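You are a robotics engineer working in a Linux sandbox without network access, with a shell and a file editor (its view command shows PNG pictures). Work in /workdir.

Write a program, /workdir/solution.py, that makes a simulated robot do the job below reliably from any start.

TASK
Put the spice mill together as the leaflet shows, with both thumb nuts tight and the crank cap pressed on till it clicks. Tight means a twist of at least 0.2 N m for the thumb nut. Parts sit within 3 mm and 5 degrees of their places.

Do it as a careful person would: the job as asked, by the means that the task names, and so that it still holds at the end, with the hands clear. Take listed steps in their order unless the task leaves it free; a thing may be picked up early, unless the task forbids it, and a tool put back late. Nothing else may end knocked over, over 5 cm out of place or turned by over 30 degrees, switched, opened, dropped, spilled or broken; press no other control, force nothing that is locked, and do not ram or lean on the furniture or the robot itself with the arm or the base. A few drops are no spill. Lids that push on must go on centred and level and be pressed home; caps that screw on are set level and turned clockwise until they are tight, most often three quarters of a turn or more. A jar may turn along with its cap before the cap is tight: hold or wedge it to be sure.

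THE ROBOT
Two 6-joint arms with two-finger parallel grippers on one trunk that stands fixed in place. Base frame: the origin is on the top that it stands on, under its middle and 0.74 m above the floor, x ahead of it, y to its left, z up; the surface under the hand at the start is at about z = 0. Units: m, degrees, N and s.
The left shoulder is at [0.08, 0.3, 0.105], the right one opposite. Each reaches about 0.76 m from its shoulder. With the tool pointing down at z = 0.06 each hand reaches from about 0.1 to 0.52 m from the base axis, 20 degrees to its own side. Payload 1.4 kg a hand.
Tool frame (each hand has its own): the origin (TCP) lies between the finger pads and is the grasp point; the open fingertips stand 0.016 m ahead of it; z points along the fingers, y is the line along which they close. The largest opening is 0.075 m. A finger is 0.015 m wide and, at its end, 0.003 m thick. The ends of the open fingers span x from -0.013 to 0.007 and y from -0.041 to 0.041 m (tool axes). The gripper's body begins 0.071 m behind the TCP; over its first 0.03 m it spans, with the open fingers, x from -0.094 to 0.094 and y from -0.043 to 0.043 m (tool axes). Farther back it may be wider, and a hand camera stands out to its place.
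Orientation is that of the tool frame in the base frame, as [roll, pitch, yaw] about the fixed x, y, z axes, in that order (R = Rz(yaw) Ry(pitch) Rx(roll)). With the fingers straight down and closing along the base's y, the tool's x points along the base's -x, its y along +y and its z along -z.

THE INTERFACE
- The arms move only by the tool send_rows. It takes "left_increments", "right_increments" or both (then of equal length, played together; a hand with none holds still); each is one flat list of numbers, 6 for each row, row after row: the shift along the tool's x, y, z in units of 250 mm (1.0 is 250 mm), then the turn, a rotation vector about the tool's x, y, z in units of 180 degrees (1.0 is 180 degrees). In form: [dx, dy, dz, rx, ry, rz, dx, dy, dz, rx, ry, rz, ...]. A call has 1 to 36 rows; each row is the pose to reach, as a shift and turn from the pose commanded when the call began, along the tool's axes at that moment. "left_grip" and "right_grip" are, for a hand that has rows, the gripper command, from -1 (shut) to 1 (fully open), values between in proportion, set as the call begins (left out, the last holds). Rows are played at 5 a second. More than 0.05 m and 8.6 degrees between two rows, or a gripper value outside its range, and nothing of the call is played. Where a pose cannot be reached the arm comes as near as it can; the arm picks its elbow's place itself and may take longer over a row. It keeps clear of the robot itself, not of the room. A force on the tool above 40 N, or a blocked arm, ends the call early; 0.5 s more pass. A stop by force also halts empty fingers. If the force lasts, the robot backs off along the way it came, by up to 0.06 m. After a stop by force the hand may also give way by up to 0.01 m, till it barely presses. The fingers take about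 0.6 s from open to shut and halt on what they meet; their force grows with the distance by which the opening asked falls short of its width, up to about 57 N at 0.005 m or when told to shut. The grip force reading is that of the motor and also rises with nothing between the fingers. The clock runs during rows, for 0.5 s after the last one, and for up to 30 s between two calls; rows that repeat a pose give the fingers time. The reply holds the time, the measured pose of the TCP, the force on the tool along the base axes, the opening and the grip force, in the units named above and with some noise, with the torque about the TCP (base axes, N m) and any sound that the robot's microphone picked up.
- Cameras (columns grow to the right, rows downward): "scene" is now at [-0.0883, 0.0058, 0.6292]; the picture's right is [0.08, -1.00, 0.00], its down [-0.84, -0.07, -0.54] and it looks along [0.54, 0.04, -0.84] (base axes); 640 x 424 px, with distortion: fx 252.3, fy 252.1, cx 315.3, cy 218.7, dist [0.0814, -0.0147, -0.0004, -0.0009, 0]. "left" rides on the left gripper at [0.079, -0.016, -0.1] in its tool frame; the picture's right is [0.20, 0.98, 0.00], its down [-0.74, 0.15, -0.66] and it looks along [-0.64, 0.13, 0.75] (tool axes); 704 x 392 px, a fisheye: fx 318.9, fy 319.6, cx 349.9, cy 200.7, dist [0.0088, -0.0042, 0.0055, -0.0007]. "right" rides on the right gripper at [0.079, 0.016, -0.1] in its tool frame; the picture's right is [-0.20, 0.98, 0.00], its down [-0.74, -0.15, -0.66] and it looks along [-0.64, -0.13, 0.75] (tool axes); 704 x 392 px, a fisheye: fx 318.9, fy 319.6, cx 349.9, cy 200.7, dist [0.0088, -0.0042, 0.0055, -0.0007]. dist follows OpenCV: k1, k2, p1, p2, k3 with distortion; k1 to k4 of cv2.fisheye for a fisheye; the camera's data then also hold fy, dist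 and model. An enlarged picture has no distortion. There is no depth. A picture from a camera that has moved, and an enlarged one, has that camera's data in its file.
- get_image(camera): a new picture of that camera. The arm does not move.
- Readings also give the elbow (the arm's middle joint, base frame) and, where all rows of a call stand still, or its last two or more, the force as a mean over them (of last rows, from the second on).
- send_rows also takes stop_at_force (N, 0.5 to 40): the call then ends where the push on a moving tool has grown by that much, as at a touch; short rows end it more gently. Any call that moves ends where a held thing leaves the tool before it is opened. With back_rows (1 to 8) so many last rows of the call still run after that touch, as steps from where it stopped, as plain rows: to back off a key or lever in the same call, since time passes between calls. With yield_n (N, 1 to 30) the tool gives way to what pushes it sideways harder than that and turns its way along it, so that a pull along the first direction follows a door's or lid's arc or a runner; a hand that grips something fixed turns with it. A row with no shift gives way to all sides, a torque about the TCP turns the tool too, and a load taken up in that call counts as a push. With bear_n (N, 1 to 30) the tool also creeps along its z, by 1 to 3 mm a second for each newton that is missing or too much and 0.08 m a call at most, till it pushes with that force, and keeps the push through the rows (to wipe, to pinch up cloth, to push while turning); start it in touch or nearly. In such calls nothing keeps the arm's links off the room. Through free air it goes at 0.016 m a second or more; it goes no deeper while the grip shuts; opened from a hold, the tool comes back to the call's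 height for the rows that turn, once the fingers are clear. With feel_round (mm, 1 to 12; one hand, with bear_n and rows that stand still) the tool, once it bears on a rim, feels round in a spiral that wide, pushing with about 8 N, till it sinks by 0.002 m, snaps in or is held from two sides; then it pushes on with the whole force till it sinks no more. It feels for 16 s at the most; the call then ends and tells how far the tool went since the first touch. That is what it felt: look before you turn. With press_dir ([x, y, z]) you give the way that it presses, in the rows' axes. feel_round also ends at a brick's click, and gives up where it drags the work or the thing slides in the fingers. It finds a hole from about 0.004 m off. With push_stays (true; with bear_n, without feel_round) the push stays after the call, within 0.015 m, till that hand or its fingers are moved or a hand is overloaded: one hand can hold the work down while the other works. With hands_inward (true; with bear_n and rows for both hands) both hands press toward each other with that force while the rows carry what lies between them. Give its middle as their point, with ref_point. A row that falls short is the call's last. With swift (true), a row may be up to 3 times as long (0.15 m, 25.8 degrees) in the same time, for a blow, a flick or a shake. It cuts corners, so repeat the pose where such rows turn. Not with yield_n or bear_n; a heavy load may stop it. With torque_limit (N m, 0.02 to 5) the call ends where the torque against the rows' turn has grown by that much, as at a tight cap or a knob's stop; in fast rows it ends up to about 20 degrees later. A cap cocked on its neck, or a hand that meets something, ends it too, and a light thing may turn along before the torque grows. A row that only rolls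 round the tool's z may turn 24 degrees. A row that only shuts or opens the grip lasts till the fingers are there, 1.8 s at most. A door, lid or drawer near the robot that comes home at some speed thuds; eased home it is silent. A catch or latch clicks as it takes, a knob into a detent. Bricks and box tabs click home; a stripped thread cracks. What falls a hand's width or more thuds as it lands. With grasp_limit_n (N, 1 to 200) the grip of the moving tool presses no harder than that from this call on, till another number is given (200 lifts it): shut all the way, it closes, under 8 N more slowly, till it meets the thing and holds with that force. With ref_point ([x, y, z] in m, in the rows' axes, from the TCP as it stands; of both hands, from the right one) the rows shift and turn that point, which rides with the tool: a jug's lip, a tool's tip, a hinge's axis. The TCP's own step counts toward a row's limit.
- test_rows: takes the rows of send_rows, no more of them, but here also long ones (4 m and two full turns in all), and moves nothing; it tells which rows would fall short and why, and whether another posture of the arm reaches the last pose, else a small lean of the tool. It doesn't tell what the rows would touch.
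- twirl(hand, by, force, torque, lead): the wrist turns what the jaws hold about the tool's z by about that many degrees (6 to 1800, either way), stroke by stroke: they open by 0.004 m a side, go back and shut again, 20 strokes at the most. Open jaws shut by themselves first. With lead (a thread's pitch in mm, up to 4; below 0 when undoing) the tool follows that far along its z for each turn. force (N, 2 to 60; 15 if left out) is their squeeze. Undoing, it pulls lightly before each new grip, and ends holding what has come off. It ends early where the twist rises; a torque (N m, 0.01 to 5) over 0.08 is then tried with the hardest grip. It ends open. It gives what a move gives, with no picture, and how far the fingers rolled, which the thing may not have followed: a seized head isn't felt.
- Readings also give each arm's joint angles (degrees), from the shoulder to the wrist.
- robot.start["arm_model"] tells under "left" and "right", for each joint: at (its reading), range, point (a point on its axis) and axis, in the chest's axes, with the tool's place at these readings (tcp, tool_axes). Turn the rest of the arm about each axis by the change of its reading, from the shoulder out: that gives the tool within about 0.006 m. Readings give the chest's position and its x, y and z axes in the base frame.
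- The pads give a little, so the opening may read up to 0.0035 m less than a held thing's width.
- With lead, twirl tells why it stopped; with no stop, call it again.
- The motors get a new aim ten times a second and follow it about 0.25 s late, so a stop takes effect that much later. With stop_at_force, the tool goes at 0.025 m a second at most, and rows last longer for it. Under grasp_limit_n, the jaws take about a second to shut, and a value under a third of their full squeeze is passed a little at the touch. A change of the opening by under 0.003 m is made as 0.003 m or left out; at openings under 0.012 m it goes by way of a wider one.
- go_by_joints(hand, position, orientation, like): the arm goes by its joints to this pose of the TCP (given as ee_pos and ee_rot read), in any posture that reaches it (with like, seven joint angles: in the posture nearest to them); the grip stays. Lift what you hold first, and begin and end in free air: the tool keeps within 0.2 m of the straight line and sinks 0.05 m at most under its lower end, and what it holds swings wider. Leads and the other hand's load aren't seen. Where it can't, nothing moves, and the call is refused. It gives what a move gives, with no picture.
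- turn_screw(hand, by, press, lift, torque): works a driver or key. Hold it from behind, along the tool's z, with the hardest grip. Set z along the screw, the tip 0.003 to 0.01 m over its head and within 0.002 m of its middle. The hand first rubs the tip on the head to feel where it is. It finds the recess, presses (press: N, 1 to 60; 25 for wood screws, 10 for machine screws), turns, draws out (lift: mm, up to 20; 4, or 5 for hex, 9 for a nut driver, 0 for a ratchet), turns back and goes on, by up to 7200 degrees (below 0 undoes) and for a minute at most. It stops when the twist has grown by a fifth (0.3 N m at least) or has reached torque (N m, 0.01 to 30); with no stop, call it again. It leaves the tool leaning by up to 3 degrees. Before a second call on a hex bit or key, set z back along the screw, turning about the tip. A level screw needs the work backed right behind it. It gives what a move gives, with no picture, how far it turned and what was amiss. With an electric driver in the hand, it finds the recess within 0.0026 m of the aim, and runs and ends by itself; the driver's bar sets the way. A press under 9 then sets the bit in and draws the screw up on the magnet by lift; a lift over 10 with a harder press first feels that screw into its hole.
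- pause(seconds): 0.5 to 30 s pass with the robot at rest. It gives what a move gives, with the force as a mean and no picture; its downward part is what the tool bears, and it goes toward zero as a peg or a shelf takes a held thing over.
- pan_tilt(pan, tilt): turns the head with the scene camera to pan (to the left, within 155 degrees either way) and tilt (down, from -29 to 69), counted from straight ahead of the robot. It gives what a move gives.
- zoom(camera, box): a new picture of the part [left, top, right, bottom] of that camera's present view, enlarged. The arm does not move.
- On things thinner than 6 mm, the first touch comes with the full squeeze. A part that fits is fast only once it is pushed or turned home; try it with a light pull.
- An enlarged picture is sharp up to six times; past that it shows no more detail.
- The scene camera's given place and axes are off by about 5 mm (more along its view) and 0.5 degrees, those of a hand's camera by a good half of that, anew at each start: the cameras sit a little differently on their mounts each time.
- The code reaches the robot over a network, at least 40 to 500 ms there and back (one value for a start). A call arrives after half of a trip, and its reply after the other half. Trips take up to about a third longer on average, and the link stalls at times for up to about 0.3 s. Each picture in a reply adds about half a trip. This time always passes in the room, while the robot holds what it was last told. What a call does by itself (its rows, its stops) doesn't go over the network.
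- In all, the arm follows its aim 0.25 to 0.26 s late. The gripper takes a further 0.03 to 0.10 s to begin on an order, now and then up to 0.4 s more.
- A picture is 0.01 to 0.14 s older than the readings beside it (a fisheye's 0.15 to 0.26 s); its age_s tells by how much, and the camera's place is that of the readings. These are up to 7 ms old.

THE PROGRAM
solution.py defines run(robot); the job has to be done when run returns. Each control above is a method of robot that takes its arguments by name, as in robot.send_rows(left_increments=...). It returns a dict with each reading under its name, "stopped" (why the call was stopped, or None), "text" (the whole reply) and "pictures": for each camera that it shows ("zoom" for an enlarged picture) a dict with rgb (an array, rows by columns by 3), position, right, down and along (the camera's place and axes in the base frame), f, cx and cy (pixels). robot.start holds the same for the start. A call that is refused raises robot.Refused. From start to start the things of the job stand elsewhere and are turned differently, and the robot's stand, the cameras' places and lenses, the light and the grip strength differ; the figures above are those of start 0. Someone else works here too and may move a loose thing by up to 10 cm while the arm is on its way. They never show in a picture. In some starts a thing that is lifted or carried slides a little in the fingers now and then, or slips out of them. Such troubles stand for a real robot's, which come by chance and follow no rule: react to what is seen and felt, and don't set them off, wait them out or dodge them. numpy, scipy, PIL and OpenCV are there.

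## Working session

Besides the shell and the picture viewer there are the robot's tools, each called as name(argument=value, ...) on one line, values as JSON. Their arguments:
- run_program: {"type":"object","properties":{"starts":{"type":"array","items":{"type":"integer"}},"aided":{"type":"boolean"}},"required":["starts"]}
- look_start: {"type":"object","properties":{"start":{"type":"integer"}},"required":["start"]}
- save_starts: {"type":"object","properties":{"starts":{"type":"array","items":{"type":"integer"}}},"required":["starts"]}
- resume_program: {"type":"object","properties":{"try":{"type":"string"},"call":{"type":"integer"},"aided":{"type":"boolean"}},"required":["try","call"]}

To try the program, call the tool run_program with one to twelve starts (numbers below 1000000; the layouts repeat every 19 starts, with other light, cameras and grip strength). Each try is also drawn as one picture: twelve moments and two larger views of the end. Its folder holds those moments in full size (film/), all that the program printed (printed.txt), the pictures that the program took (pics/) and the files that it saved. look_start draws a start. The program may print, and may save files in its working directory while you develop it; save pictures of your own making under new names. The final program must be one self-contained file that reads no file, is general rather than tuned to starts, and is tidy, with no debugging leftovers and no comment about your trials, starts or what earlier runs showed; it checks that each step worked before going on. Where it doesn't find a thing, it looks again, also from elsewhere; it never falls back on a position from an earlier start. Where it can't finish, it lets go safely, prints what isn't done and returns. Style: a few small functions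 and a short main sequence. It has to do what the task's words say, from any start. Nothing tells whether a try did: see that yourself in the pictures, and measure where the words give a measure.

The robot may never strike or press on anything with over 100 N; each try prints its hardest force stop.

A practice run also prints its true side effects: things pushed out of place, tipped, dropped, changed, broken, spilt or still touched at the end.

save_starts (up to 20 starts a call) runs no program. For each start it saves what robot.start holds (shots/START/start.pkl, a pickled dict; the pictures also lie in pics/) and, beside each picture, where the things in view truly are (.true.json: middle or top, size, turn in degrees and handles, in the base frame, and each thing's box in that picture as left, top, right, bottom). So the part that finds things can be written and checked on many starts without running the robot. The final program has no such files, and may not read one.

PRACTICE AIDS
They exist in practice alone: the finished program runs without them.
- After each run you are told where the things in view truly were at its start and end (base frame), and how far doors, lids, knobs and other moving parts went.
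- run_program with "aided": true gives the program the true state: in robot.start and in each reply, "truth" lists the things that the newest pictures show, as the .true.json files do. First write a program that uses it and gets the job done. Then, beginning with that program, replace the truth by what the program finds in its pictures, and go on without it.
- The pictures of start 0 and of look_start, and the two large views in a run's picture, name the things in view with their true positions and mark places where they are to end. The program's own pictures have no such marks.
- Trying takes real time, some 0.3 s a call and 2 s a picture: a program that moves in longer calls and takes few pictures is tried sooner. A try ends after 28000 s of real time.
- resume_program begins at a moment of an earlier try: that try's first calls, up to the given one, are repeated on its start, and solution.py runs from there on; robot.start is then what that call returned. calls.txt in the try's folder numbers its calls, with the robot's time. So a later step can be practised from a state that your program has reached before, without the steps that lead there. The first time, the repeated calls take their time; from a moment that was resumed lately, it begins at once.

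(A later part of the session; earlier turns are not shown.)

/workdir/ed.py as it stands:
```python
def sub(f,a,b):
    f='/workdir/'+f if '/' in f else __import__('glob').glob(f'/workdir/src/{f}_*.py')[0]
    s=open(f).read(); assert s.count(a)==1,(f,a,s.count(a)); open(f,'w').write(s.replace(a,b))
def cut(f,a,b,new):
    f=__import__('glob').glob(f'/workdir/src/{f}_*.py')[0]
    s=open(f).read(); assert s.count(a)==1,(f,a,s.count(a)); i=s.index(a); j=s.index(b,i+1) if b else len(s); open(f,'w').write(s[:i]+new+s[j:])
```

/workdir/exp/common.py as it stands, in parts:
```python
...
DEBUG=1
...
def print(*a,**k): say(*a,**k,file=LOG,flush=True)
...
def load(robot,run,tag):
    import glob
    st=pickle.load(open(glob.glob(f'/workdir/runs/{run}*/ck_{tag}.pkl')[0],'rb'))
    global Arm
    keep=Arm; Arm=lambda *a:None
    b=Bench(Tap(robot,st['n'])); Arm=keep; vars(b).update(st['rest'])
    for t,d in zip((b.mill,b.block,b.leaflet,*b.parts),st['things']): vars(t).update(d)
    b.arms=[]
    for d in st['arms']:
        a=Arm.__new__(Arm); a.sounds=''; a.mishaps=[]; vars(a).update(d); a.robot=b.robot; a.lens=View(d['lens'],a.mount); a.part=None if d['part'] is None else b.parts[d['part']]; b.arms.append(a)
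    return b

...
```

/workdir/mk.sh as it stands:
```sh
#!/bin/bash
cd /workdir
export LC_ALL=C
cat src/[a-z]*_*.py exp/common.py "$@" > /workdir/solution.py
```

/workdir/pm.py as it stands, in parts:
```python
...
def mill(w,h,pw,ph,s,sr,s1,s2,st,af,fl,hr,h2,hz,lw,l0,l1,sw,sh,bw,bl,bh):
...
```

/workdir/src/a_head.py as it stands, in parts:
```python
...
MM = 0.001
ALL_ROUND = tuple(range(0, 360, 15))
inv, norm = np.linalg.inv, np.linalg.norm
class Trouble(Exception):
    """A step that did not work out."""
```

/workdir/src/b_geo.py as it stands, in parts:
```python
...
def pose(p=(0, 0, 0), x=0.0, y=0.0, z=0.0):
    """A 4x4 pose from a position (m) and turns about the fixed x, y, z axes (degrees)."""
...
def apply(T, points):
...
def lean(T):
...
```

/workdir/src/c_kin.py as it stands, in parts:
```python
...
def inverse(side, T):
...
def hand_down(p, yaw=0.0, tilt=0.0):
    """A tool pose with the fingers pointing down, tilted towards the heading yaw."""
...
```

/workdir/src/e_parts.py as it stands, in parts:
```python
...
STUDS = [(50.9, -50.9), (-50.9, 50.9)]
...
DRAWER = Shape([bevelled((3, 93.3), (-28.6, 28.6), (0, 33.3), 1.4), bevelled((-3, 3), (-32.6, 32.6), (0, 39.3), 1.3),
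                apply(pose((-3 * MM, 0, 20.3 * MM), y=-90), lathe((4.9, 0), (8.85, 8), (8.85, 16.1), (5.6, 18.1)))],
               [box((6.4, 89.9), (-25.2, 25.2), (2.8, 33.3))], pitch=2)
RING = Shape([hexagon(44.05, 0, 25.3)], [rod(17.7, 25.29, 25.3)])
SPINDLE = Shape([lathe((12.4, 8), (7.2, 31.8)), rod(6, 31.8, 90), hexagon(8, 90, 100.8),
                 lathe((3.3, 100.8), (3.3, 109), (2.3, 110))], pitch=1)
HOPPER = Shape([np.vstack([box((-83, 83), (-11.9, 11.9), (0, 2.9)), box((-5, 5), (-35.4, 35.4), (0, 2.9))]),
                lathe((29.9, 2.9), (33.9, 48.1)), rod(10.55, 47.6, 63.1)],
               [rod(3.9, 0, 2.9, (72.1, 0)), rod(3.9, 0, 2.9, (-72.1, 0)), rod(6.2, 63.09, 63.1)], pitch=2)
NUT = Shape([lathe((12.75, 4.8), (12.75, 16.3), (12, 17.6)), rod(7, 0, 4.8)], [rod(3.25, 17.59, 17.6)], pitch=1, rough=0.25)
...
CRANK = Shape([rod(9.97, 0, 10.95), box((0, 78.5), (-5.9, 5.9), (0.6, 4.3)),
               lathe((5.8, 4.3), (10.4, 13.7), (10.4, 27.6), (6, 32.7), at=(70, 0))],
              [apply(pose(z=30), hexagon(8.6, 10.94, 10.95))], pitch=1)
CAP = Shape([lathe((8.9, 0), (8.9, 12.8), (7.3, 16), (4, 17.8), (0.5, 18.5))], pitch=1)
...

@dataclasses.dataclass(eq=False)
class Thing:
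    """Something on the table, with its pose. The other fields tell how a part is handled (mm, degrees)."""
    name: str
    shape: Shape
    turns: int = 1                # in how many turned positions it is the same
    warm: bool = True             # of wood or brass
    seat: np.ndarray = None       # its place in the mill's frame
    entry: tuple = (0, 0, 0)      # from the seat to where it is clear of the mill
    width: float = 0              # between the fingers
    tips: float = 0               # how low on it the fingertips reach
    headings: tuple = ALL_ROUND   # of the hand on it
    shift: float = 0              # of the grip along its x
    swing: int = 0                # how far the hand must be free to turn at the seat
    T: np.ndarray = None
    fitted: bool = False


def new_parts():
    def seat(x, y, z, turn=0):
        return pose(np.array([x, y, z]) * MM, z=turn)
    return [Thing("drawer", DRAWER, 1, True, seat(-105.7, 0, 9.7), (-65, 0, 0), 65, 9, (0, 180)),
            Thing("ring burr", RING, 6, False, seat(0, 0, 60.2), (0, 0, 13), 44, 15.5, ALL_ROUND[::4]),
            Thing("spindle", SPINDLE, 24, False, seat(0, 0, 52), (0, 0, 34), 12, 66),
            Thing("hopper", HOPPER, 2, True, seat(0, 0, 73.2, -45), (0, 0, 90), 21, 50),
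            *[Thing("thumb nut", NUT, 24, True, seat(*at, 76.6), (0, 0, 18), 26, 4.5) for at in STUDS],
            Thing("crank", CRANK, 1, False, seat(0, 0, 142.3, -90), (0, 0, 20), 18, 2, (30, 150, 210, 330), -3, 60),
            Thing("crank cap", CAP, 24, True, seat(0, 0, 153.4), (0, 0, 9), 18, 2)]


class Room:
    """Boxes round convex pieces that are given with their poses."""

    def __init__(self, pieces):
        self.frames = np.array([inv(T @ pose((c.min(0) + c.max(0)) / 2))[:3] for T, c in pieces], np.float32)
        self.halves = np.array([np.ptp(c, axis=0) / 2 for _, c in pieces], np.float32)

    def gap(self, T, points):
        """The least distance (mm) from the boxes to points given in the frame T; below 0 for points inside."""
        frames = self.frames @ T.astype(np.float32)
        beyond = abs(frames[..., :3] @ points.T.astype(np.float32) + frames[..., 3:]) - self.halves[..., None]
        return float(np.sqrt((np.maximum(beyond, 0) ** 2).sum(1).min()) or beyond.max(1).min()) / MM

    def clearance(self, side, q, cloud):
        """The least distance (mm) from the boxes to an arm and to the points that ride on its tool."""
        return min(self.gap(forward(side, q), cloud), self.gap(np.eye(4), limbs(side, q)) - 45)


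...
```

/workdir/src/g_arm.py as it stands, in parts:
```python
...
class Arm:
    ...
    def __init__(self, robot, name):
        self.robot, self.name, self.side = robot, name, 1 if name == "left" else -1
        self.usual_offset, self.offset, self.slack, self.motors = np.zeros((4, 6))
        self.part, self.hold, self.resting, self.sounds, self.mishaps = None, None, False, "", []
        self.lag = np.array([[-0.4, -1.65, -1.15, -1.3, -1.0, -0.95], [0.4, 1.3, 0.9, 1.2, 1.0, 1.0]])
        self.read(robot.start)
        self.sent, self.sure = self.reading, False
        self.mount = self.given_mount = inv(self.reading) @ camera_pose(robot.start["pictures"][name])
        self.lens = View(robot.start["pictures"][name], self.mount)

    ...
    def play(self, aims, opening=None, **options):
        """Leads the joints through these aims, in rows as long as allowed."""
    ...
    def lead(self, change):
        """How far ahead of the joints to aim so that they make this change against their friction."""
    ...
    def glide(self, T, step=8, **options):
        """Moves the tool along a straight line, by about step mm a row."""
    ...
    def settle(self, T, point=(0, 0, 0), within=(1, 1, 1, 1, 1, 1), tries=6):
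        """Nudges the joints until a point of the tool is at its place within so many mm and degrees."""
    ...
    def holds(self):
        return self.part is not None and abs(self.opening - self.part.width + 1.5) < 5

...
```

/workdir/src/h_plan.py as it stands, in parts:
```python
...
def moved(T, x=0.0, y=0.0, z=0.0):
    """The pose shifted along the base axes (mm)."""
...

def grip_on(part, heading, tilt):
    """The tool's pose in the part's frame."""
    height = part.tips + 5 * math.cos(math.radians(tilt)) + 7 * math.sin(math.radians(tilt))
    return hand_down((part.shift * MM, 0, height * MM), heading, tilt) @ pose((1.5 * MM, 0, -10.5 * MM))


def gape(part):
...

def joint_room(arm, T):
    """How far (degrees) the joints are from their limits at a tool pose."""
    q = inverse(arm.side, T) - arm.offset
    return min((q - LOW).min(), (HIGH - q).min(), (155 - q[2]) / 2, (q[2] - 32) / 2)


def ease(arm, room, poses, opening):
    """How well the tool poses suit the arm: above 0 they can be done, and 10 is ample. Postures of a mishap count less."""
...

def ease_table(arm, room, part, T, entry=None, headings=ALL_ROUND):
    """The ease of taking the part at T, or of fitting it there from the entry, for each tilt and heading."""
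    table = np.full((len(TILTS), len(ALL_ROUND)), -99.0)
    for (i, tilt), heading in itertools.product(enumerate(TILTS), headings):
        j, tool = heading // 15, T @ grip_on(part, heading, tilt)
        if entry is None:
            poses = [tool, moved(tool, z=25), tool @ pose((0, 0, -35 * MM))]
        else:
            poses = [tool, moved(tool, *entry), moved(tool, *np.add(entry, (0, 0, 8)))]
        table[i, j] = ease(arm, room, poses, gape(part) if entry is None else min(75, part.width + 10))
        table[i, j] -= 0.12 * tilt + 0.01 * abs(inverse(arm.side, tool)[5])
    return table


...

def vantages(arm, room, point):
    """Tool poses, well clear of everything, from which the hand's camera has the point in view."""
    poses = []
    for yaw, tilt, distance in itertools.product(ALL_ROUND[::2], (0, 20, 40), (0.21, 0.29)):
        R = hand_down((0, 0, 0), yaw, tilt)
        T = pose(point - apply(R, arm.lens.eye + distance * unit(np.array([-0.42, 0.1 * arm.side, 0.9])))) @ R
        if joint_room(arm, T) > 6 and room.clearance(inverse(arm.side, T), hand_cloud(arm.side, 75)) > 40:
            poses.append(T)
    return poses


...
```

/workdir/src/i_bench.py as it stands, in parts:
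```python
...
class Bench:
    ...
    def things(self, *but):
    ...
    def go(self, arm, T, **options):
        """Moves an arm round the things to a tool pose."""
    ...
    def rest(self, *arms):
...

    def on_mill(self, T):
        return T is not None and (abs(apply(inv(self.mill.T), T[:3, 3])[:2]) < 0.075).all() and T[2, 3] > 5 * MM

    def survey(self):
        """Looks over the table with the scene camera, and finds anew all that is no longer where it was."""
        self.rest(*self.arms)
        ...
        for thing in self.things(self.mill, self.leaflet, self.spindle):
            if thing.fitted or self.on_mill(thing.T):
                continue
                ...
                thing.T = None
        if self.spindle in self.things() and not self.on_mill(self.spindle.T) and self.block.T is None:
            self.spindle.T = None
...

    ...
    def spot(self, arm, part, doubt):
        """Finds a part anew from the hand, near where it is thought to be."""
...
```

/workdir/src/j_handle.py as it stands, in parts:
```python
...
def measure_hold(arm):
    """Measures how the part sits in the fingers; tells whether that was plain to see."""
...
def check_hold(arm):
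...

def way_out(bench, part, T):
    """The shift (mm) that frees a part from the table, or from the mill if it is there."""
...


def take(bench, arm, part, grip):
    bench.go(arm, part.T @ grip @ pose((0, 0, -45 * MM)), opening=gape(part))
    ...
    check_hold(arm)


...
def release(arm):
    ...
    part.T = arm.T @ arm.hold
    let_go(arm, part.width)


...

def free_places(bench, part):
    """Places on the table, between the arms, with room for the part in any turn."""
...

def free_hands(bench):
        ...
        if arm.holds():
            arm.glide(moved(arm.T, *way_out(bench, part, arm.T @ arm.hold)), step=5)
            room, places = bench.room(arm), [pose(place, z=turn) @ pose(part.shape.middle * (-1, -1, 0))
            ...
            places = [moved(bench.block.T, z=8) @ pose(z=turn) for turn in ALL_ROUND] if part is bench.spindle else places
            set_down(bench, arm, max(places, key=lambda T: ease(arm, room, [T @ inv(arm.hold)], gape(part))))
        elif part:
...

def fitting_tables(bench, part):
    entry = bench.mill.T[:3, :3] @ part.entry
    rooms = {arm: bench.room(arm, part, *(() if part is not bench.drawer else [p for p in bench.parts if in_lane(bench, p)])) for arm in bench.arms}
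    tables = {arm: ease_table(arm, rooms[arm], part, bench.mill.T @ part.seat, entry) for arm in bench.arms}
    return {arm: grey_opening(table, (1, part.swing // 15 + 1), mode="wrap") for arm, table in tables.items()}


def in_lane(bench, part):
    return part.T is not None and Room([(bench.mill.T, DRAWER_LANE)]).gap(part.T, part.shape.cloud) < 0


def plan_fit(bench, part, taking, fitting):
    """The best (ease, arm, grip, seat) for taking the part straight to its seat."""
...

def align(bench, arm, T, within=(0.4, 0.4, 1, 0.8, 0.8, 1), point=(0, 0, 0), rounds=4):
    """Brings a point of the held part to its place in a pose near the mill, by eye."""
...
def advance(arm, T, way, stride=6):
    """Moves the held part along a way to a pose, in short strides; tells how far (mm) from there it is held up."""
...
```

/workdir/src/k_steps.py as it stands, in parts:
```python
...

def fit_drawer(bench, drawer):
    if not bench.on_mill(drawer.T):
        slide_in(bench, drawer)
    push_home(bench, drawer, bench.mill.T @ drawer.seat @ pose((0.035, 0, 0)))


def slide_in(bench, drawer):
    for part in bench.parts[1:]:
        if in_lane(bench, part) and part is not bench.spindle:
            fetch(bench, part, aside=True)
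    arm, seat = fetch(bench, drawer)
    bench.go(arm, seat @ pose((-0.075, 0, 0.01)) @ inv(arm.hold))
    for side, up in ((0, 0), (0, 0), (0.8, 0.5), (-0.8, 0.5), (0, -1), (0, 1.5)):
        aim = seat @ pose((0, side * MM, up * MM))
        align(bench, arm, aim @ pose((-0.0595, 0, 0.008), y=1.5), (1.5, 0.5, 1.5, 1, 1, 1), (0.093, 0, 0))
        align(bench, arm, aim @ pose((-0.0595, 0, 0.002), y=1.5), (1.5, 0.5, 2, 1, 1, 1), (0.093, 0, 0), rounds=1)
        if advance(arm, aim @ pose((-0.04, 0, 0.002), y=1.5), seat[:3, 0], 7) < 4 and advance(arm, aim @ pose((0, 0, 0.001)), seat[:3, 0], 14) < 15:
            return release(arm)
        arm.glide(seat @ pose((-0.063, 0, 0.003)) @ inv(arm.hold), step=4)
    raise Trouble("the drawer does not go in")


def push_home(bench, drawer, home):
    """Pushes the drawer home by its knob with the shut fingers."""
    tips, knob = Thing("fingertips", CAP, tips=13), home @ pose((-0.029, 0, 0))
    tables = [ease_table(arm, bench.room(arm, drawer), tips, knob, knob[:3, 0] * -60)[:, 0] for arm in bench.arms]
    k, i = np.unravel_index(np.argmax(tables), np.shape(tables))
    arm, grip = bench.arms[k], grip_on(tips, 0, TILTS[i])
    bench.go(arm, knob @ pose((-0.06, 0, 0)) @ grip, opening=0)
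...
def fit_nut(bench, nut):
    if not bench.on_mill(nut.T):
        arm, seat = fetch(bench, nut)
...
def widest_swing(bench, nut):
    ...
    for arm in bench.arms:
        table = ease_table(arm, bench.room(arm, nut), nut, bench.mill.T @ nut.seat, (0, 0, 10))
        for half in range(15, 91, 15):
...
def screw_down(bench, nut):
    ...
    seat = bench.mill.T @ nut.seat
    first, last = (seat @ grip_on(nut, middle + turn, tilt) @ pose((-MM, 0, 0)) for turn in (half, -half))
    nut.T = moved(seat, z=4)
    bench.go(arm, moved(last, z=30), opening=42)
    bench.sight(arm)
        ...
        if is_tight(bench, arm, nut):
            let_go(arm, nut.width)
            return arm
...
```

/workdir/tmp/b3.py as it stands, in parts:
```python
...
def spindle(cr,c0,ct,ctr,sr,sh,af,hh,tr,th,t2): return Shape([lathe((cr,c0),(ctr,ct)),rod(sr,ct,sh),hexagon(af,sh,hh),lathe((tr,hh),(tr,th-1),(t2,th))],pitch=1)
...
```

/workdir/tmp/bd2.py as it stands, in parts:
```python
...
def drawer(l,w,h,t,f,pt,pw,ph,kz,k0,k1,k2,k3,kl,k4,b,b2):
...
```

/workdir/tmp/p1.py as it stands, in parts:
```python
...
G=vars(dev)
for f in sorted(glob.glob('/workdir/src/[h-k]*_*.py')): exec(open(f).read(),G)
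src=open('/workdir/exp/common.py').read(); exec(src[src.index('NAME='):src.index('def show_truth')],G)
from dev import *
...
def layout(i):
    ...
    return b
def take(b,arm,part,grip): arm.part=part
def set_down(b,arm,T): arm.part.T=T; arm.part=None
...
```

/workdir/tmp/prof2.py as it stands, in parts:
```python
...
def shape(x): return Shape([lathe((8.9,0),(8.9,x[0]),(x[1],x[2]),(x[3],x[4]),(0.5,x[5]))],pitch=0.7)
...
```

```bash
cd /workdir && python3 - <<'EOF'
from ed import *
cut('e','@dataclasses.dataclass(eq=False)\nclass Thing','class Room:','''@dataclasses.dataclass(eq=False)
class Grip:
    """A way to hold a part (mm, degrees)."""
    width: float                  # between the fingers
    tips: float                   # how low on the part the fingertips reach
    shift: float = 0              # along the part's x
    headings: tuple = ALL_ROUND   # of the hand on the part

    def tool(self, heading, tilt):
        """The tool's pose in the part's frame."""
        height = self.tips + 5 * math.cos(math.radians(tilt)) + 7 * math.sin(math.radians(tilt))
        return hand_down((self.shift * MM, 0, height * MM), heading, tilt) @ pose((1.5 * MM, 0, -10.5 * MM))

    def opened(self, by):
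        return min(75, self.width + by)


@dataclasses.dataclass(eq=False)
class Thing:
    """Something on the table, with its pose. The other fields tell how a part is handled (mm, degrees)."""
    name: str
    shape: Shape
    turns: int = 1                # in how many turned positions it is the same
    warm: bool = True             # of wood or brass
    seat: np.ndarray = None       # its place in the mill's frame
    entry: tuple = (0, 0, 0)      # from the seat to where it is clear of the mill
    grip: Grip = None             # by which it is fitted
    other_grips: tuple = ()       # by which it can be moved over the table
    swing: int = 0                # how far the hand must be free to turn at the seat
    T: np.ndarray = None
    fitted: bool = False


def new_parts():
    def seat(x, y, z, turn=0):
        return pose(np.array([x, y, z]) * MM, z=turn)
    drawer_grips = Grip(57, 9, 40, (0, 180)), Grip(57, 9, 80, (0, 180)), Grip(3.4, 20, 91.6, (90, 270))
    return [Thing("drawer", DRAWER, 1, True, seat(-105.7, 0, 9.7), (-65, 0, 0), Grip(65, 9, 0, (0, 180)), drawer_grips),
            Thing("ring burr", RING, 6, False, seat(0, 0, 60.2), (0, 0, 13), Grip(44, 15.5, 0, ALL_ROUND[::4])),
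            Thing("spindle", SPINDLE, 24, False, seat(0, 0, 52), (0, 0, 34), Grip(12, 66)),
            Thing("hopper", HOPPER, 2, True, seat(0, 0, 73.2, -45), (0, 0, 90), Grip(21, 50)),
            *[Thing("thumb nut", NUT, 24, True, seat(*at, 76.6), (0, 0, 18), Grip(26, 4.5)) for at in STUDS],
            Thing("crank", CRANK, 1, False, seat(0, 0, 142.3, -90), (0, 0, 20), Grip(18, 2, -3, (30, 150, 210, 330)), (Grip(21, 13, 70),), 60),
            Thing("crank cap", CAP, 24, True, seat(0, 0, 153.4), (0, 0, 9), Grip(18, 2))]


''')
cut('h','def grip_on(','def joint_room','')
cut('h','def ease_table(','def vantages','''def ease_table(arm, room, grip, T, entry=None):
    """The ease of taking a part at T, or of fitting it there from the entry, for each tilt and heading."""
    table = np.full((len(TILTS), len(ALL_ROUND)), -99.0)
    for (i, tilt), heading in itertools.product(enumerate(TILTS), grip.headings if entry is None else ALL_ROUND):
        j, tool = heading // 15, T @ grip.tool(heading, tilt)
        if entry is None:
            poses = [tool, moved(tool, z=25), tool @ pose((0, 0, -35 * MM))]
        else:
            poses = [tool, moved(tool, *entry), moved(tool, *np.add(entry, (0, 0, 8)))]
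        table[i, j] = ease(arm, room, poses, grip.opened(20 if entry is None else 10))
        table[i, j] -= 0.12 * tilt + 0.01 * abs(inverse(arm.side, tool)[5])
    return table


def both(a, b):
    """The ease of doing two things: mainly that of the harder one."""
    return min(a, b) + 0.1 * min(abs(a - b), 10)


@dataclasses.dataclass
class Plan:
    """How a part is taken, and the pose to which it is brought."""
    ease: float
    arm: Arm = None
    grip: Grip = None
    tool: np.ndarray = None
    T: np.ndarray = None

    def __lt__(self, other):
        return self.ease < other.ease


def pair_up(part, arm, grip, taking, leaving, T):
    """The best plan for bringing a part to T, or to a turned pose in which it is the same."""
    score, tilt, heading, turn = max((both(taking[i, heading // 15], leaving[i, (heading + turn) // 15 % 24]), tilt, heading, turn)
                                     for i, tilt in enumerate(TILTS) for heading in grip.headings for turn in range(0, 360, 360 // part.turns))
    return Plan(score, arm, grip, grip.tool(heading, tilt), T @ pose(z=turn))


''')
sub('g','''        return self.part is not None and abs(self.opening - self.part.width + 1.5) < 5''','''        return self.part is not None and abs(self.opening - self.width + 1.5) < min(5, 0.45 * self.width)''')
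sub('g','''self.part, self.hold, self.resting, self.sounds, self.mishaps = None, None, False, "", []''','''self.part, self.hold, self.width = None, None, 0
        self.resting, self.sounds, self.mishaps = False, "", []''')
cut('j','def take(bench','def free_places','''def take(bench, part, plan):
    arm, grip, tool = plan.arm, plan.grip, plan.tool
    bench.go(arm, part.T @ tool @ pose((0, 0, -45 * MM)), opening=grip.opened(20))
    for doubt, back in (((10, 10, 5, 1, 1, 4), 12), ((2, 2, 2, 0.7, 0.7, 1), 0)):
        if not bench.spot(arm, part, doubt):
            arm.glide(arm.T @ pose((0, 0, -30 * MM)))
            bench.rest(arm)
            part.T = None
            raise Trouble(f"the {part.name} is not where it was")
        arm.glide(part.T @ tool @ pose((0, 0, -back * MM)), step=8 if back else 4)
    arm.settle(part.T @ tool, (0, 0, 0.01), (1, 1, 1, 1.2, 1.2, 1.5))
    arm.grip(0, grasp_limit_n=200)
    arm.part, arm.hold, arm.width = part, inv(arm.T) @ part.T, grip.width
    arm.hold[1, 3] -= apply(arm.hold, (grip.shift * MM, 0, (grip.tips + 5) * MM))[1]
    arm.glide(moved(arm.T, *way_out(bench, part, part.T)), step=5)
    check_hold(arm)


def let_go(arm):
    """Takes the strain off, opens the fingers and backs away."""
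    arm.play([arm.q + arm.lead(np.zeros(6))] * 2)
    arm.grip(min(75, arm.width + 14))
    arm.glide(arm.T @ pose((0, 0, -35 * MM)))


def release(arm):
    part, arm.part = arm.part, None
    part.T = arm.T @ arm.hold
    let_go(arm)


def set_down(bench, arm, T):
    bench.go(arm, moved(T, z=25) @ inv(arm.hold))
    measure_hold(arm)
    arm.glide(moved(T, z=-4) @ inv(arm.hold), step=4)
    part = arm.part
    release(arm)
    part.T = pose((*part.T[:2, 3], T[2, 3]), z=heading(part.T))


''')
sub('j','ease(arm, room, [T @ inv(arm.hold)], gape(part))','ease(arm, room, [T @ inv(arm.hold)], min(75, arm.width + 14))')
sub('j','            let_go(arm, part.width)','            let_go(arm)')
sub('j','ease_table(arm, rooms[arm], part, bench.mill.T @ part.seat, entry)','ease_table(arm, rooms[arm], part.grip, bench.mill.T @ part.seat, entry)')
cut('j','def plan_fit(','def align(','''def plan_fit(bench, part, T, rooms, fitting):
    """The best plan for taking the part from T straight to its seat."""
    return max(pair_up(part, arm, part.grip, ease_table(arm, room, part.grip, T), fitting[arm], bench.mill.T @ part.seat)
               for arm, room in rooms.items())


def plan_relay(bench, part, rooms, fitting):
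    """The best plan for moving the part to a place on the table from which it can be fitted."""
    takings = {(arm, grip): ease_table(arm, room, grip, part.T) for arm, room in rooms.items() for grip in (part.grip, *part.other_grips)}
    best = Plan(-np.inf)
    for place, turn in itertools.product(free_places(bench, part), range(0, 360 // part.turns, 30)):
        T = pose(place, z=turn) @ pose(part.shape.middle * (-1, -1, 0))
        onward = plan_fit(bench, part, T, rooms, fitting).ease
        for (arm, grip), taking in takings.items():
            if min(onward, taking.max()) + 0.7 > best.ease:
                plan = pair_up(part, arm, grip, taking, ease_table(arm, rooms[arm], grip, T), T)
                best = max(best, dataclasses.replace(plan, ease=both(plan.ease, onward)))
    return best


def fetch(bench, part, aside=False):
    """Takes the part with a hand that can fit it, moving it over the table first if need be; or just moves it aside."""
    if part.T is None:
        raise Trouble(f"the {part.name} is not to be found")
    for _ in range(3):
        rooms, fitting = {arm: bench.room(arm, part) for arm in bench.arms}, fitting_tables(bench, part)
        direct = Plan(-np.inf) if aside else plan_fit(bench, part, part.T, rooms, fitting)
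        relay = Plan(-np.inf) if direct.ease > 0 or part is bench.spindle else plan_relay(bench, part, rooms, fitting)
        if DEBUG and direct.arm: print('plan', part.name, round(direct.ease, 1), direct.arm.name, round(180 - lean(direct.tool)), round(heading(direct.tool @ pose(y=180))))
        if DEBUG and relay.arm: print('relay', round(relay.ease, 1), relay.arm.name, part.name, relay.grip.shift, round(180 - lean(relay.tool)), relay.T[:2, 3], round(heading(relay.T)))
        if max(direct, relay).ease < -8:
            break
        if direct.ease + 2 > relay.ease:
            take(bench, part, direct)
            return direct.arm, direct.T
        take(bench, part, relay)
        set_down(bench, relay.arm, relay.T)
        if aside:
            return relay.arm, relay.T
    raise Trouble(f"no hand can take the {part.name}")


''')
sub('k','''Thing("fingertips", CAP, tips=13)''','''Grip(0, 13)''')
sub('k','grip_on(tips, 0, TILTS[i])','tips.tool(0, TILTS[i])')
sub('k','bench.room(arm, nut), nut, bench','bench.room(arm, nut), nut.grip, bench')
sub('k','grip_on(nut, middle + turn, tilt)','nut.grip.tool(middle + turn, tilt)')
sub('k','let_go(arm, nut.width)','let_go(arm)')
sub('k','    nut.T = moved(seat, z=4)\n','    nut.T, arm.width = moved(seat, z=4), nut.grip.width\n')
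sub('exp/common.py',"a.sounds='';","a.sounds=''; a.width=0;")
sub('tmp/p1.py','def take(b,arm,part,grip): arm.part=part','def take(b,part,plan): plan.arm.part=part')
EOF
grep -n "grip_on\|gape\|\.width\|\.tips\|\.headings" src/*.py | cut -c1-150
cat > tmp/p1.sh <<'EOF'
(python3 tmp/p1.py 0 1 2 3 4 5 6 7 8 9 > tmp/p1a.txt &  python3 tmp/p1.py 10 11 12 13 14 15 16 17 18 > tmp/p1b.txt; wait); cat tmp/p1a.txt tmp/p1b.txt | awk '/^==/{printf "\n%s %s:",$2,$3; next} /^time/{printf " [%ss]",$2; next} /^plan/{n=NF; s=$(n-3); if(s<1) printf " %s %s %s/%s/%s |",$(n-4),s,$(n-2),$(n-1),$n; next} /^relay/{printf " RELAY %s %s %s %s |",$2,$3,$4,$5; next} /swing/{gsub(/[(),]/,""); if($5<45) printf " swing %s |",$5; next} {printf " %s |",$0}'
EOF
bash tmp/p1.sh
```

```text
src/e_parts.py:49:        height = self.tips + 5 * math.cos(math.radians(tilt)) + 7 * math.sin(math.radians(tilt))
src/e_parts.py:53:        return min(75, self.width + by)
src/g_arm.py:9:        self.part, self.hold, self.width = None, None, 0
src/g_arm.py:145:        return self.part is not None and abs(self.opening - self.width + 1.5) < min(5, 0.45 * self.width)
src/h_plan.py:44:    for (i, tilt), heading in itertools.product(enumerate(TILTS), grip.headings if entry is None else ALL_ROUND):
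src/h_plan.py:76:                                     for i, tilt in enumerate(TILTS) for heading in grip.headings for turn in range(0, 360, 360 // pa
src/j_handle.py:48:    arm.part, arm.hold, arm.width = part, inv(arm.T) @ part.T, grip.width
src/j_handle.py:49:    arm.hold[1, 3] -= apply(arm.hold, (grip.shift * MM, 0, (grip.tips + 5) * MM))[1]
src/j_handle.py:57:    arm.grip(min(75, arm.width + 14))
src/j_handle.py:100:            set_down(bench, arm, max(places, key=lambda T: ease(arm, room, [T @ inv(arm.hold)], min(75, arm.width + 14))))
src/k_steps.py:127:    nut.T, arm.width = moved(seat, z=4), nut.grip.width

layout 0: drawer -13.7 left/40/0 | RELAY -4.8 left drawer 80 | drawer -5.6 left/8/0 | RELAY -4.6 left drawer 0 | hopper 0.8 left/48/-15 | crank -1.3 left/8/30 | RELAY 4.4 right crank 70 | [61s]
layout 1: [7s]
layout 2: drawer -6.4 right/8/0 | RELAY 9.0 right drawer 91.6 | [13s]
layout 3: drawer -1.4 right/0/180 | RELAY 8.1 left drawer 91.6 | [15s]
layout 4: RELAY 5.0 right crank 70 | drawer -5.7 left/0/180 | RELAY 8.9 left drawer 91.6 | [28s]
layout 5: RELAY 10.0 right thumb nut | swing 30 | crank -8.5 right/40/-150 | RELAY 4.3 right crank 70 | [39s]
layout 6: drawer -0.5 right/8/180 | RELAY 7.3 right drawer 80 | swing 30 | cap -3.7 left/24/-30 | RELAY -2.9 left crank cap | [25s]
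layout 7: drawer -0.6 left/16/0 | RELAY 0.4 left drawer 0 | [10s]
layout 8: RELAY 6.2 right crank 70 | [22s]
layout 9: drawer -1.7 left/8/0 | RELAY 4.6 left drawer 91.6 | [21s]
layout 10: RELAY 6.1 right crank cap | drawer -9.3 left/24/180 | RELAY -7.3 left drawer 0 | drawer -8.3 left/24/180 | RELAY -7.3 left drawer 0 | crank -7.1 left/8/30 | RELAY 4.1 right crank 70 | [46s]
layout 11: RELAY 9.6 right thumb nut | nut 0.3 right/0/0 | crank -5.5 right/16/150 | RELAY 3.3 right crank -3 | [46s]
layout 12: RELAY 9.4 left thumb nut | drawer -5.0 left/0/180 | RELAY 7.3 left drawer 91.6 | crank -12.6 right/24/-150 | RELAY 2.9 right crank 70 | [39s]
layout 13: RELAY 9.6 left thumb nut | [14s]
layout 14: [6s]
layout 15: RELAY 8.9 right ring burr | [10s]
layout 16: RELAY 8.9 left ring burr | crank -6.6 right/8/150 | RELAY 2.9 right crank 70 | [31s]
layout 17: RELAY 8.2 right thumb nut | RELAY 6.3 right crank 70 | drawer -13.0 left/40/0 | RELAY -4.0 left drawer 91.6 | drawer -4.7 right/0/180 | RELAY -4.0 left drawer 91.6 | nut -0.3 left/32/60 | RELAY 3.3 left thumb nut | cap -3.5 left/8/45 | RELAY 2.9 left crank cap | [63s]
layout 18: drawer -7.5 left/8/0 | RELAY 9.0 left drawer 91.6 | [15s]
```

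```bash
cd /workdir && grep -n "on_mill" src/*.py | cut -c1-170; python3 - <<'EOF'
from ed import *
sub('e','''    headings: tuple = ALL_ROUND   # of the hand on the part
''','''    headings: tuple = ALL_ROUND   # of the hand on the part
    fits: bool = True             # good for fitting the part, not just for moving it
''')
sub('e','''    grip: Grip = None             # by which it is fitted
    other_grips: tuple = ()       # by which it can be moved over the table
''','''    grips: list = ()
''')
cut('e','    drawer_grips =','class Room:','''    drawer_grips = [Grip(65, 9, 0, (0, 180)), Grip(57, 9, 39, (0, 180)), Grip(57, 9, 80, (0, 180), False), Grip(3.4, 20, 91.6, (90, 270), False)]
    crank_grips = [Grip(18, 2, -3, (30, 150, 210, 330)), Grip(21, 13, 70, fits=False)]
    return [Thing("drawer", DRAWER, 1, True, seat(-119, 0, 9.7), (-52, 0, 0), drawer_grips),
            Thing("ring burr", RING, 6, False, seat(0, 0, 60.2), (0, 0, 13), [Grip(44, 15.5, 0, ALL_ROUND[::4])]),
            Thing("spindle", SPINDLE, 24, False, seat(0, 0, 52), (0, 0, 34), [Grip(12, 66)]),
            Thing("hopper", HOPPER, 2, True, seat(0, 0, 73.2, -45), (0, 0, 90), [Grip(21, 50)]),
            *[Thing("thumb nut", NUT, 24, True, seat(*at, 76.6), (0, 0, 18), [Grip(26, 4.5)]) for at in STUDS],
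            Thing("crank", CRANK, 1, False, seat(0, 0, 142.3, -90), (0, 0, 20), crank_grips, 60),
            Thing("crank cap", CAP, 24, True, seat(0, 0, 153.4), (0, 0, 9), [Grip(18, 2)])]


''')
sub('i','''    def on_mill(self, T):
        return T is not None and (abs(apply(inv(self.mill.T), T[:3, 3])[:2]) < 0.075).all() and T[2, 3] > 5 * MM
''','''    def on_mill(self, thing):
        return thing.T is not None and thing.T[2, 3] > 4 * MM and abs(apply(inv(self.mill.T) @ thing.T, thing.shape.middle)[:2]).max() < 0.1
''')
sub('i','self.on_mill(thing.T)','self.on_mill(thing)')
sub('i','self.on_mill(self.spindle.T)','self.on_mill(self.spindle)')
cut('j','def way_out','def take','''def way_out(bench, arm):
    """The shift (mm) that frees the held part from the table, or from the mill if it is there."""
    part = arm.part
    part.T = arm.T @ arm.hold
    off = (inv(bench.mill.T) @ part.T - part.seat)[:3, 3] / MM
    if part is bench.drawer and -55 < off[0] < 60 and abs(off[1]) < 15 and part.T[2, 3] < 0.02:
        return bench.mill.T[:3, :3] @ (-58 - off[0], 0, 0)
    return 0, 0, max(0, part.entry[2] + 6 - off[2]) if bench.on_mill(part) else 25


''')
sub('j','way_out(bench, part, part.T)','way_out(bench, arm)')
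sub('j','way_out(bench, part, arm.T @ arm.hold)','way_out(bench, arm)')
cut('j','def fitting_tables','def in_lane','''def fitting_tables(bench, part):
    """The ease tables at the part's seat, for each arm and grip."""
    ignored = [p for p in bench.parts if part is bench.drawer and in_lane(bench, p)]
    seat, entry = bench.mill.T @ part.seat, bench.mill.T[:3, :3] @ part.entry
    return {(arm, grip): grey_opening(ease_table(arm, bench.room(arm, part, *ignored), grip, seat, entry), (1, part.swing // 15 + 1), mode="wrap")
            for arm in bench.arms for grip in part.grips if grip.fits}


''')
sub('j','''    return max(pair_up(part, arm, part.grip, ease_table(arm, room, part.grip, T), fitting[arm], bench.mill.T @ part.seat)
               for arm, room in rooms.items())''','''    return max(pair_up(part, arm, grip, ease_table(arm, rooms[arm], grip, T), table, bench.mill.T @ part.seat)
               for (arm, grip), table in fitting.items())''')
sub('j','for grip in (part.grip, *part.other_grips)','for grip in part.grips')
sub('j',"direct.arm.name, round(180","direct.arm.name + str(direct.grip.shift), round(180")
cut('k','def fit_drawer','def push_home','''def fit_drawer(bench, drawer):
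    if not bench.on_mill(drawer):
        slide_in(bench, drawer)
    push_home(bench, drawer, bench.mill.T @ drawer.seat @ pose((0.0483, 0, 0)))


def slide_in(bench, drawer):
    """Puts the drawer far enough into its slot to stay there."""
    for part in bench.parts[1:]:
        if in_lane(bench, part) and part is not bench.spindle:
            fetch(bench, part, aside=True)
    arm, seat = fetch(bench, drawer)
    mouth, back, inward = seat @ pose((-0.042, 0, 0)), (0.093, 0, 0), seat[:3, 0]
    bench.go(arm, mouth @ pose((-0.014, 0, 0.01)) @ inv(arm.hold))
    for side, up in ((0, 0), (0, 0), (0.8, 0.5), (-0.8, 0.5), (0, -1), (0, 1.5)):
        aim = mouth @ pose((0, side * MM, up * MM))
        align(bench, arm, aim @ pose((-0.0042, 0, 0.008), y=1.5), (1.5, 0.5, 1.5, 1, 1, 1), back)
        align(bench, arm, aim @ pose((-0.0042, 0, 0.002), y=1.5), (1.5, 0.5, 2, 1, 1, 1), back, rounds=1)
        if advance(arm, aim @ pose((0.015, 0, 0.002), y=1.5), inward, 7) < 4 and advance(arm, aim @ pose((0.042, 0, 0.001)), inward, 14) < 8:
            return release(arm)
        arm.glide(mouth @ pose((-0.008, 0, 0.003)) @ inv(arm.hold), step=4)
    raise Trouble("the drawer does not go in")


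''')
sub('k','bench.on_mill(nut.T)','bench.on_mill(nut)')
sub('k','bench.room(arm, nut), nut.grip, bench','bench.room(arm, nut), nut.grips[0], bench')
sub('k','nut.grip.tool(','nut.grips[0].tool(')
sub('k','nut.grip.width','nut.grips[0].width')
sub('tmp/p1.py','0.035*','0.0483*')
EOF
sed -i 's/if(s<1) printf " %s %s %s\/%s\/%s |"/if(s<1 || $2=="drawer") printf " %s %s %s\/%s\/%s |"/' tmp/p1.sh; bash tmp/p1.sh
```

```text
src/i_bench.py:95:    def on_mill(self, T):
src/i_bench.py:103:            if thing.fitted or self.on_mill(thing.T):
src/i_bench.py:111:        if self.spindle in self.things() and not self.on_mill(self.spindle.T) and self.block.T is None:
src/j_handle.py:33:    return 0, 0, max(0, part.entry[2] + 6 - off[2]) if bench.on_mill(T) else 25
src/k_steps.py:4:    if not bench.on_mill(drawer.T):
src/k_steps.py:67:    if not bench.on_mill(nut.T):

layout 0: drawer -13.7 left39/40/0 | RELAY -2.2 left drawer 91.6 | drawer -3.1 left0/0/0 | RELAY -2.1 left drawer 0 | hopper 0.8 left0/48/-15 | crank -1.3 left-3/8/30 | RELAY 4.4 right crank 70 | [74s]
layout 1: drawer 7.5 left0/16/0 | [7s]
layout 2: drawer -4.6 right0/0/0 | RELAY 9.1 right drawer 91.6 | drawer 9.0 left0/0/180 | [19s]
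layout 3: drawer -1.2 right0/0/180 | RELAY 7.9 left drawer 80 | drawer 7.7 right0/0/180 | [21s]
layout 4: RELAY 5.0 right crank 70 | drawer -4.5 left39/0/180 | RELAY 9.1 left drawer 91.6 | drawer 9.0 left0/0/180 | [38s]
layout 5: RELAY 10.0 right thumb nut | drawer 4.4 left0/0/180 | swing 30 | crank -8.5 right-3/40/-150 | RELAY 4.3 right crank 70 | [42s]
layout 6: drawer 2.5 left0/8/0 | swing 30 | cap -3.7 left0/24/-30 | RELAY -2.9 left crank cap | [14s]
layout 7: drawer -0.1 left0/8/0 | RELAY 0.8 left drawer 0 | [14s]
layout 8: RELAY 6.2 right crank 70 | drawer 9.0 left0/0/180 | [21s]
layout 9: drawer 3.3 left0/8/0 | [5s]
layout 10: RELAY 6.1 right crank cap | drawer -1.4 left39/0/180 | RELAY 0.4 left drawer 0 | crank -7.1 left-3/8/30 | RELAY 4.1 right crank 70 | [47s]
layout 11: RELAY 9.6 right thumb nut | drawer 8.9 left0/0/180 | nut 0.3 right0/0/0 | crank -5.5 right-3/16/150 | RELAY 3.3 right crank -3 | [45s]
layout 12: RELAY 9.4 left thumb nut | drawer -3.4 left0/0/0 | RELAY 9.1 left drawer 91.6 | drawer 9.0 left0/0/180 | crank -12.6 right-3/24/-150 | RELAY 2.9 right crank 70 | [48s]
layout 13: RELAY 9.6 left thumb nut | drawer 7.6 left0/0/180 | [18s]
layout 14: drawer 4.4 left0/8/180 | [7s]
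layout 15: RELAY 8.9 right ring burr | drawer 9.0 left0/0/180 | [11s]
layout 16: RELAY 8.9 left ring burr | drawer 9.0 left0/0/180 | crank -6.6 right-3/8/150 | RELAY 2.9 right crank 70 | [31s]
layout 17: RELAY 8.2 right thumb nut | RELAY 6.3 right crank 70 | drawer -13.0 left39/40/0 | RELAY -2.1 left drawer 39 | drawer -3.1 left0/0/0 | RELAY -2.1 left drawer 0 | nut -0.3 left0/32/60 | RELAY 3.3 left thumb nut | cap -3.5 left0/8/45 | RELAY 2.9 left crank cap | [67s]
layout 18: drawer -4.1 left0/0/0 | RELAY 9.1 left drawer 80 | drawer 9.0 right0/0/180 | [20s]
```

```bash
cd /workdir && cat > tmp/p2.py <<'EOF'
import sys; sys.path.insert(0,'/workdir/tmp')
from p1 import *
for i,k in ((0,0),(17,0),(7,0),(10,0),(0,3),(17,4),(6,7),(17,7)):
    b=layout(i)
    for p in b.parts[:k]: p.T=b.mill.T@p.seat@pose((0.0483*(p is b.drawer),0,0)); p.fitted=True
    part=b.parts[k]
    best=lambda: round(max(t.max() for t in G['fitting_tables'](b,part).values()),1)
    tk=lambda: round(max(G['ease_table'](a,b.room(a,part),g,part.T).max() for a in b.arms for g in part.grips),1)
    out=[]
    for t in b.things(b.mill,part):
        T,t.T=t.T,None; out.append((t.name,float(best()),float(tk()))); t.T=T
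    base=(float(best()),float(tk()))
    print(i,part.name,'fit,take',base,[o for o in out if o[1:]!=base],b.mill.T[:2,3],G['heading'](b.mill.T), (apply(G['inv'](b.mill.T),part.T[:3,3])*1000).round())
    if k==0: print('   ',[(t.name,(apply(G['inv'](b.mill.T),t.T[:3,3])*1000).round()[:2].tolist()) for t in b.things()])
EOF
python3 tmp/p2.py
```

```text
0 drawer fit,take (1.4, 9.9) [] [0.33 0.18] -0.4950495717562958 [-218.    4.   -0.]
    [('mill', [0.0, 0.0]), ('block', [55.0, 332.0]), ('leaflet', [149.0, 300.0]), ('drawer', [-218.0, 4.0]), ('ring burr', [-143.0, 233.0]), ('spindle', [55.0, 332.0]), ('hopper', [218.0, -235.0]), ('thumb nut', [-192.0, -344.0]), ('thumb nut', [-73.0, -147.0]), ('crank', [-213.0, -126.0]), ('crank cap', [91.0, 143.0])]
17 drawer fit,take (1.4, 9.9) [] [0.32 0.18] -0.1156238242540315 [-139.  157.   -0.]
    [('mill', [0.0, 0.0]), ('block', [48.0, 187.0]), ('leaflet', [146.0, 273.0]), ('drawer', [-139.0, 157.0]), ('ring burr', [-163.0, 319.0]), ('spindle', [48.0, 187.0]), ('hopper', [-137.0, -240.0]), ('thumb nut', [208.0, 16.0]), ('thumb nut', [-129.0, 4.0]), ('crank', [-200.0, -52.0]), ('crank cap', [112.0, -23.0])]
7 drawer fit,take (6.0, 10.0) [] [0.36 0.18] -44.71692333952306 [-248.  205.   -0.]
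    [('mill', [0.0, -0.0]), ('block', [144.0, 194.0]), ('leaflet', [191.0, 198.0]), ('drawer', [-248.0, 205.0]), ('ring burr', [-45.0, 141.0]), ('spindle', [144.0, 194.0]), ('hopper', [122.0, -120.0]), ('thumb nut', [164.0, -264.0]), ('thumb nut', [-160.0, -259.0]), ('crank', [1.0, -152.0]), ('crank cap', [-80.0, 358.0])]
10 drawer fit,take (-0.8, 7.8) [] [0.27 0.03] -0.14661000385448106 [-67. 339.  -0.]
    [('mill', [0.0, -0.0]), ('block', [-53.0, 153.0]), ('leaflet', [164.0, 260.0]), ('drawer', [-67.0, 339.0]), ('ring burr', [117.0, 165.0]), ('spindle', [-53.0, 153.0]), ('hopper', [51.0, -195.0]), ('thumb nut', [42.0, 123.0]), ('thumb nut', [-235.0, -160.0]), ('crank', [113.0, -71.0]), ('crank cap', [-114.0, -54.0])]
0 hopper fit,take (3.7, 6.1) [('spindle', 7.1, 6.1)] [0.33 0.18] -0.4950495717562958 [ 218. -235.   -0.]
17 thumb nut fit,take (9.0, 2.6) [('leaflet', 9.0, 8.1), ('hopper', 9.3, 2.6)] [0.32 0.18] -0.1156238242540315 [208.  16.  -0.]
6 crank cap fit,take (7.1, -4.7) [('leaflet', 7.1, 7.6), ('spindle', 8.1, -4.7)] [0.33 0.03] 0.49933340192379183 [132.  67.  -0.]
17 crank cap fit,take (6.9, 1.9) [('spindle', 7.9, 1.9), ('hopper', 6.9, 2.0), ('thumb nut', 6.9, 4.6)] [0.32 0.18] -0.1156238242540315 [112. -23.  -0.]
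```

```bash
cd /workdir && sed -i 's/^TRIES=3/TRIES=4/' exp/common.py && ./mk.sh && python3 -c "import solution" && rm -f log.txt lag.txt
```

```text
(no output)
```

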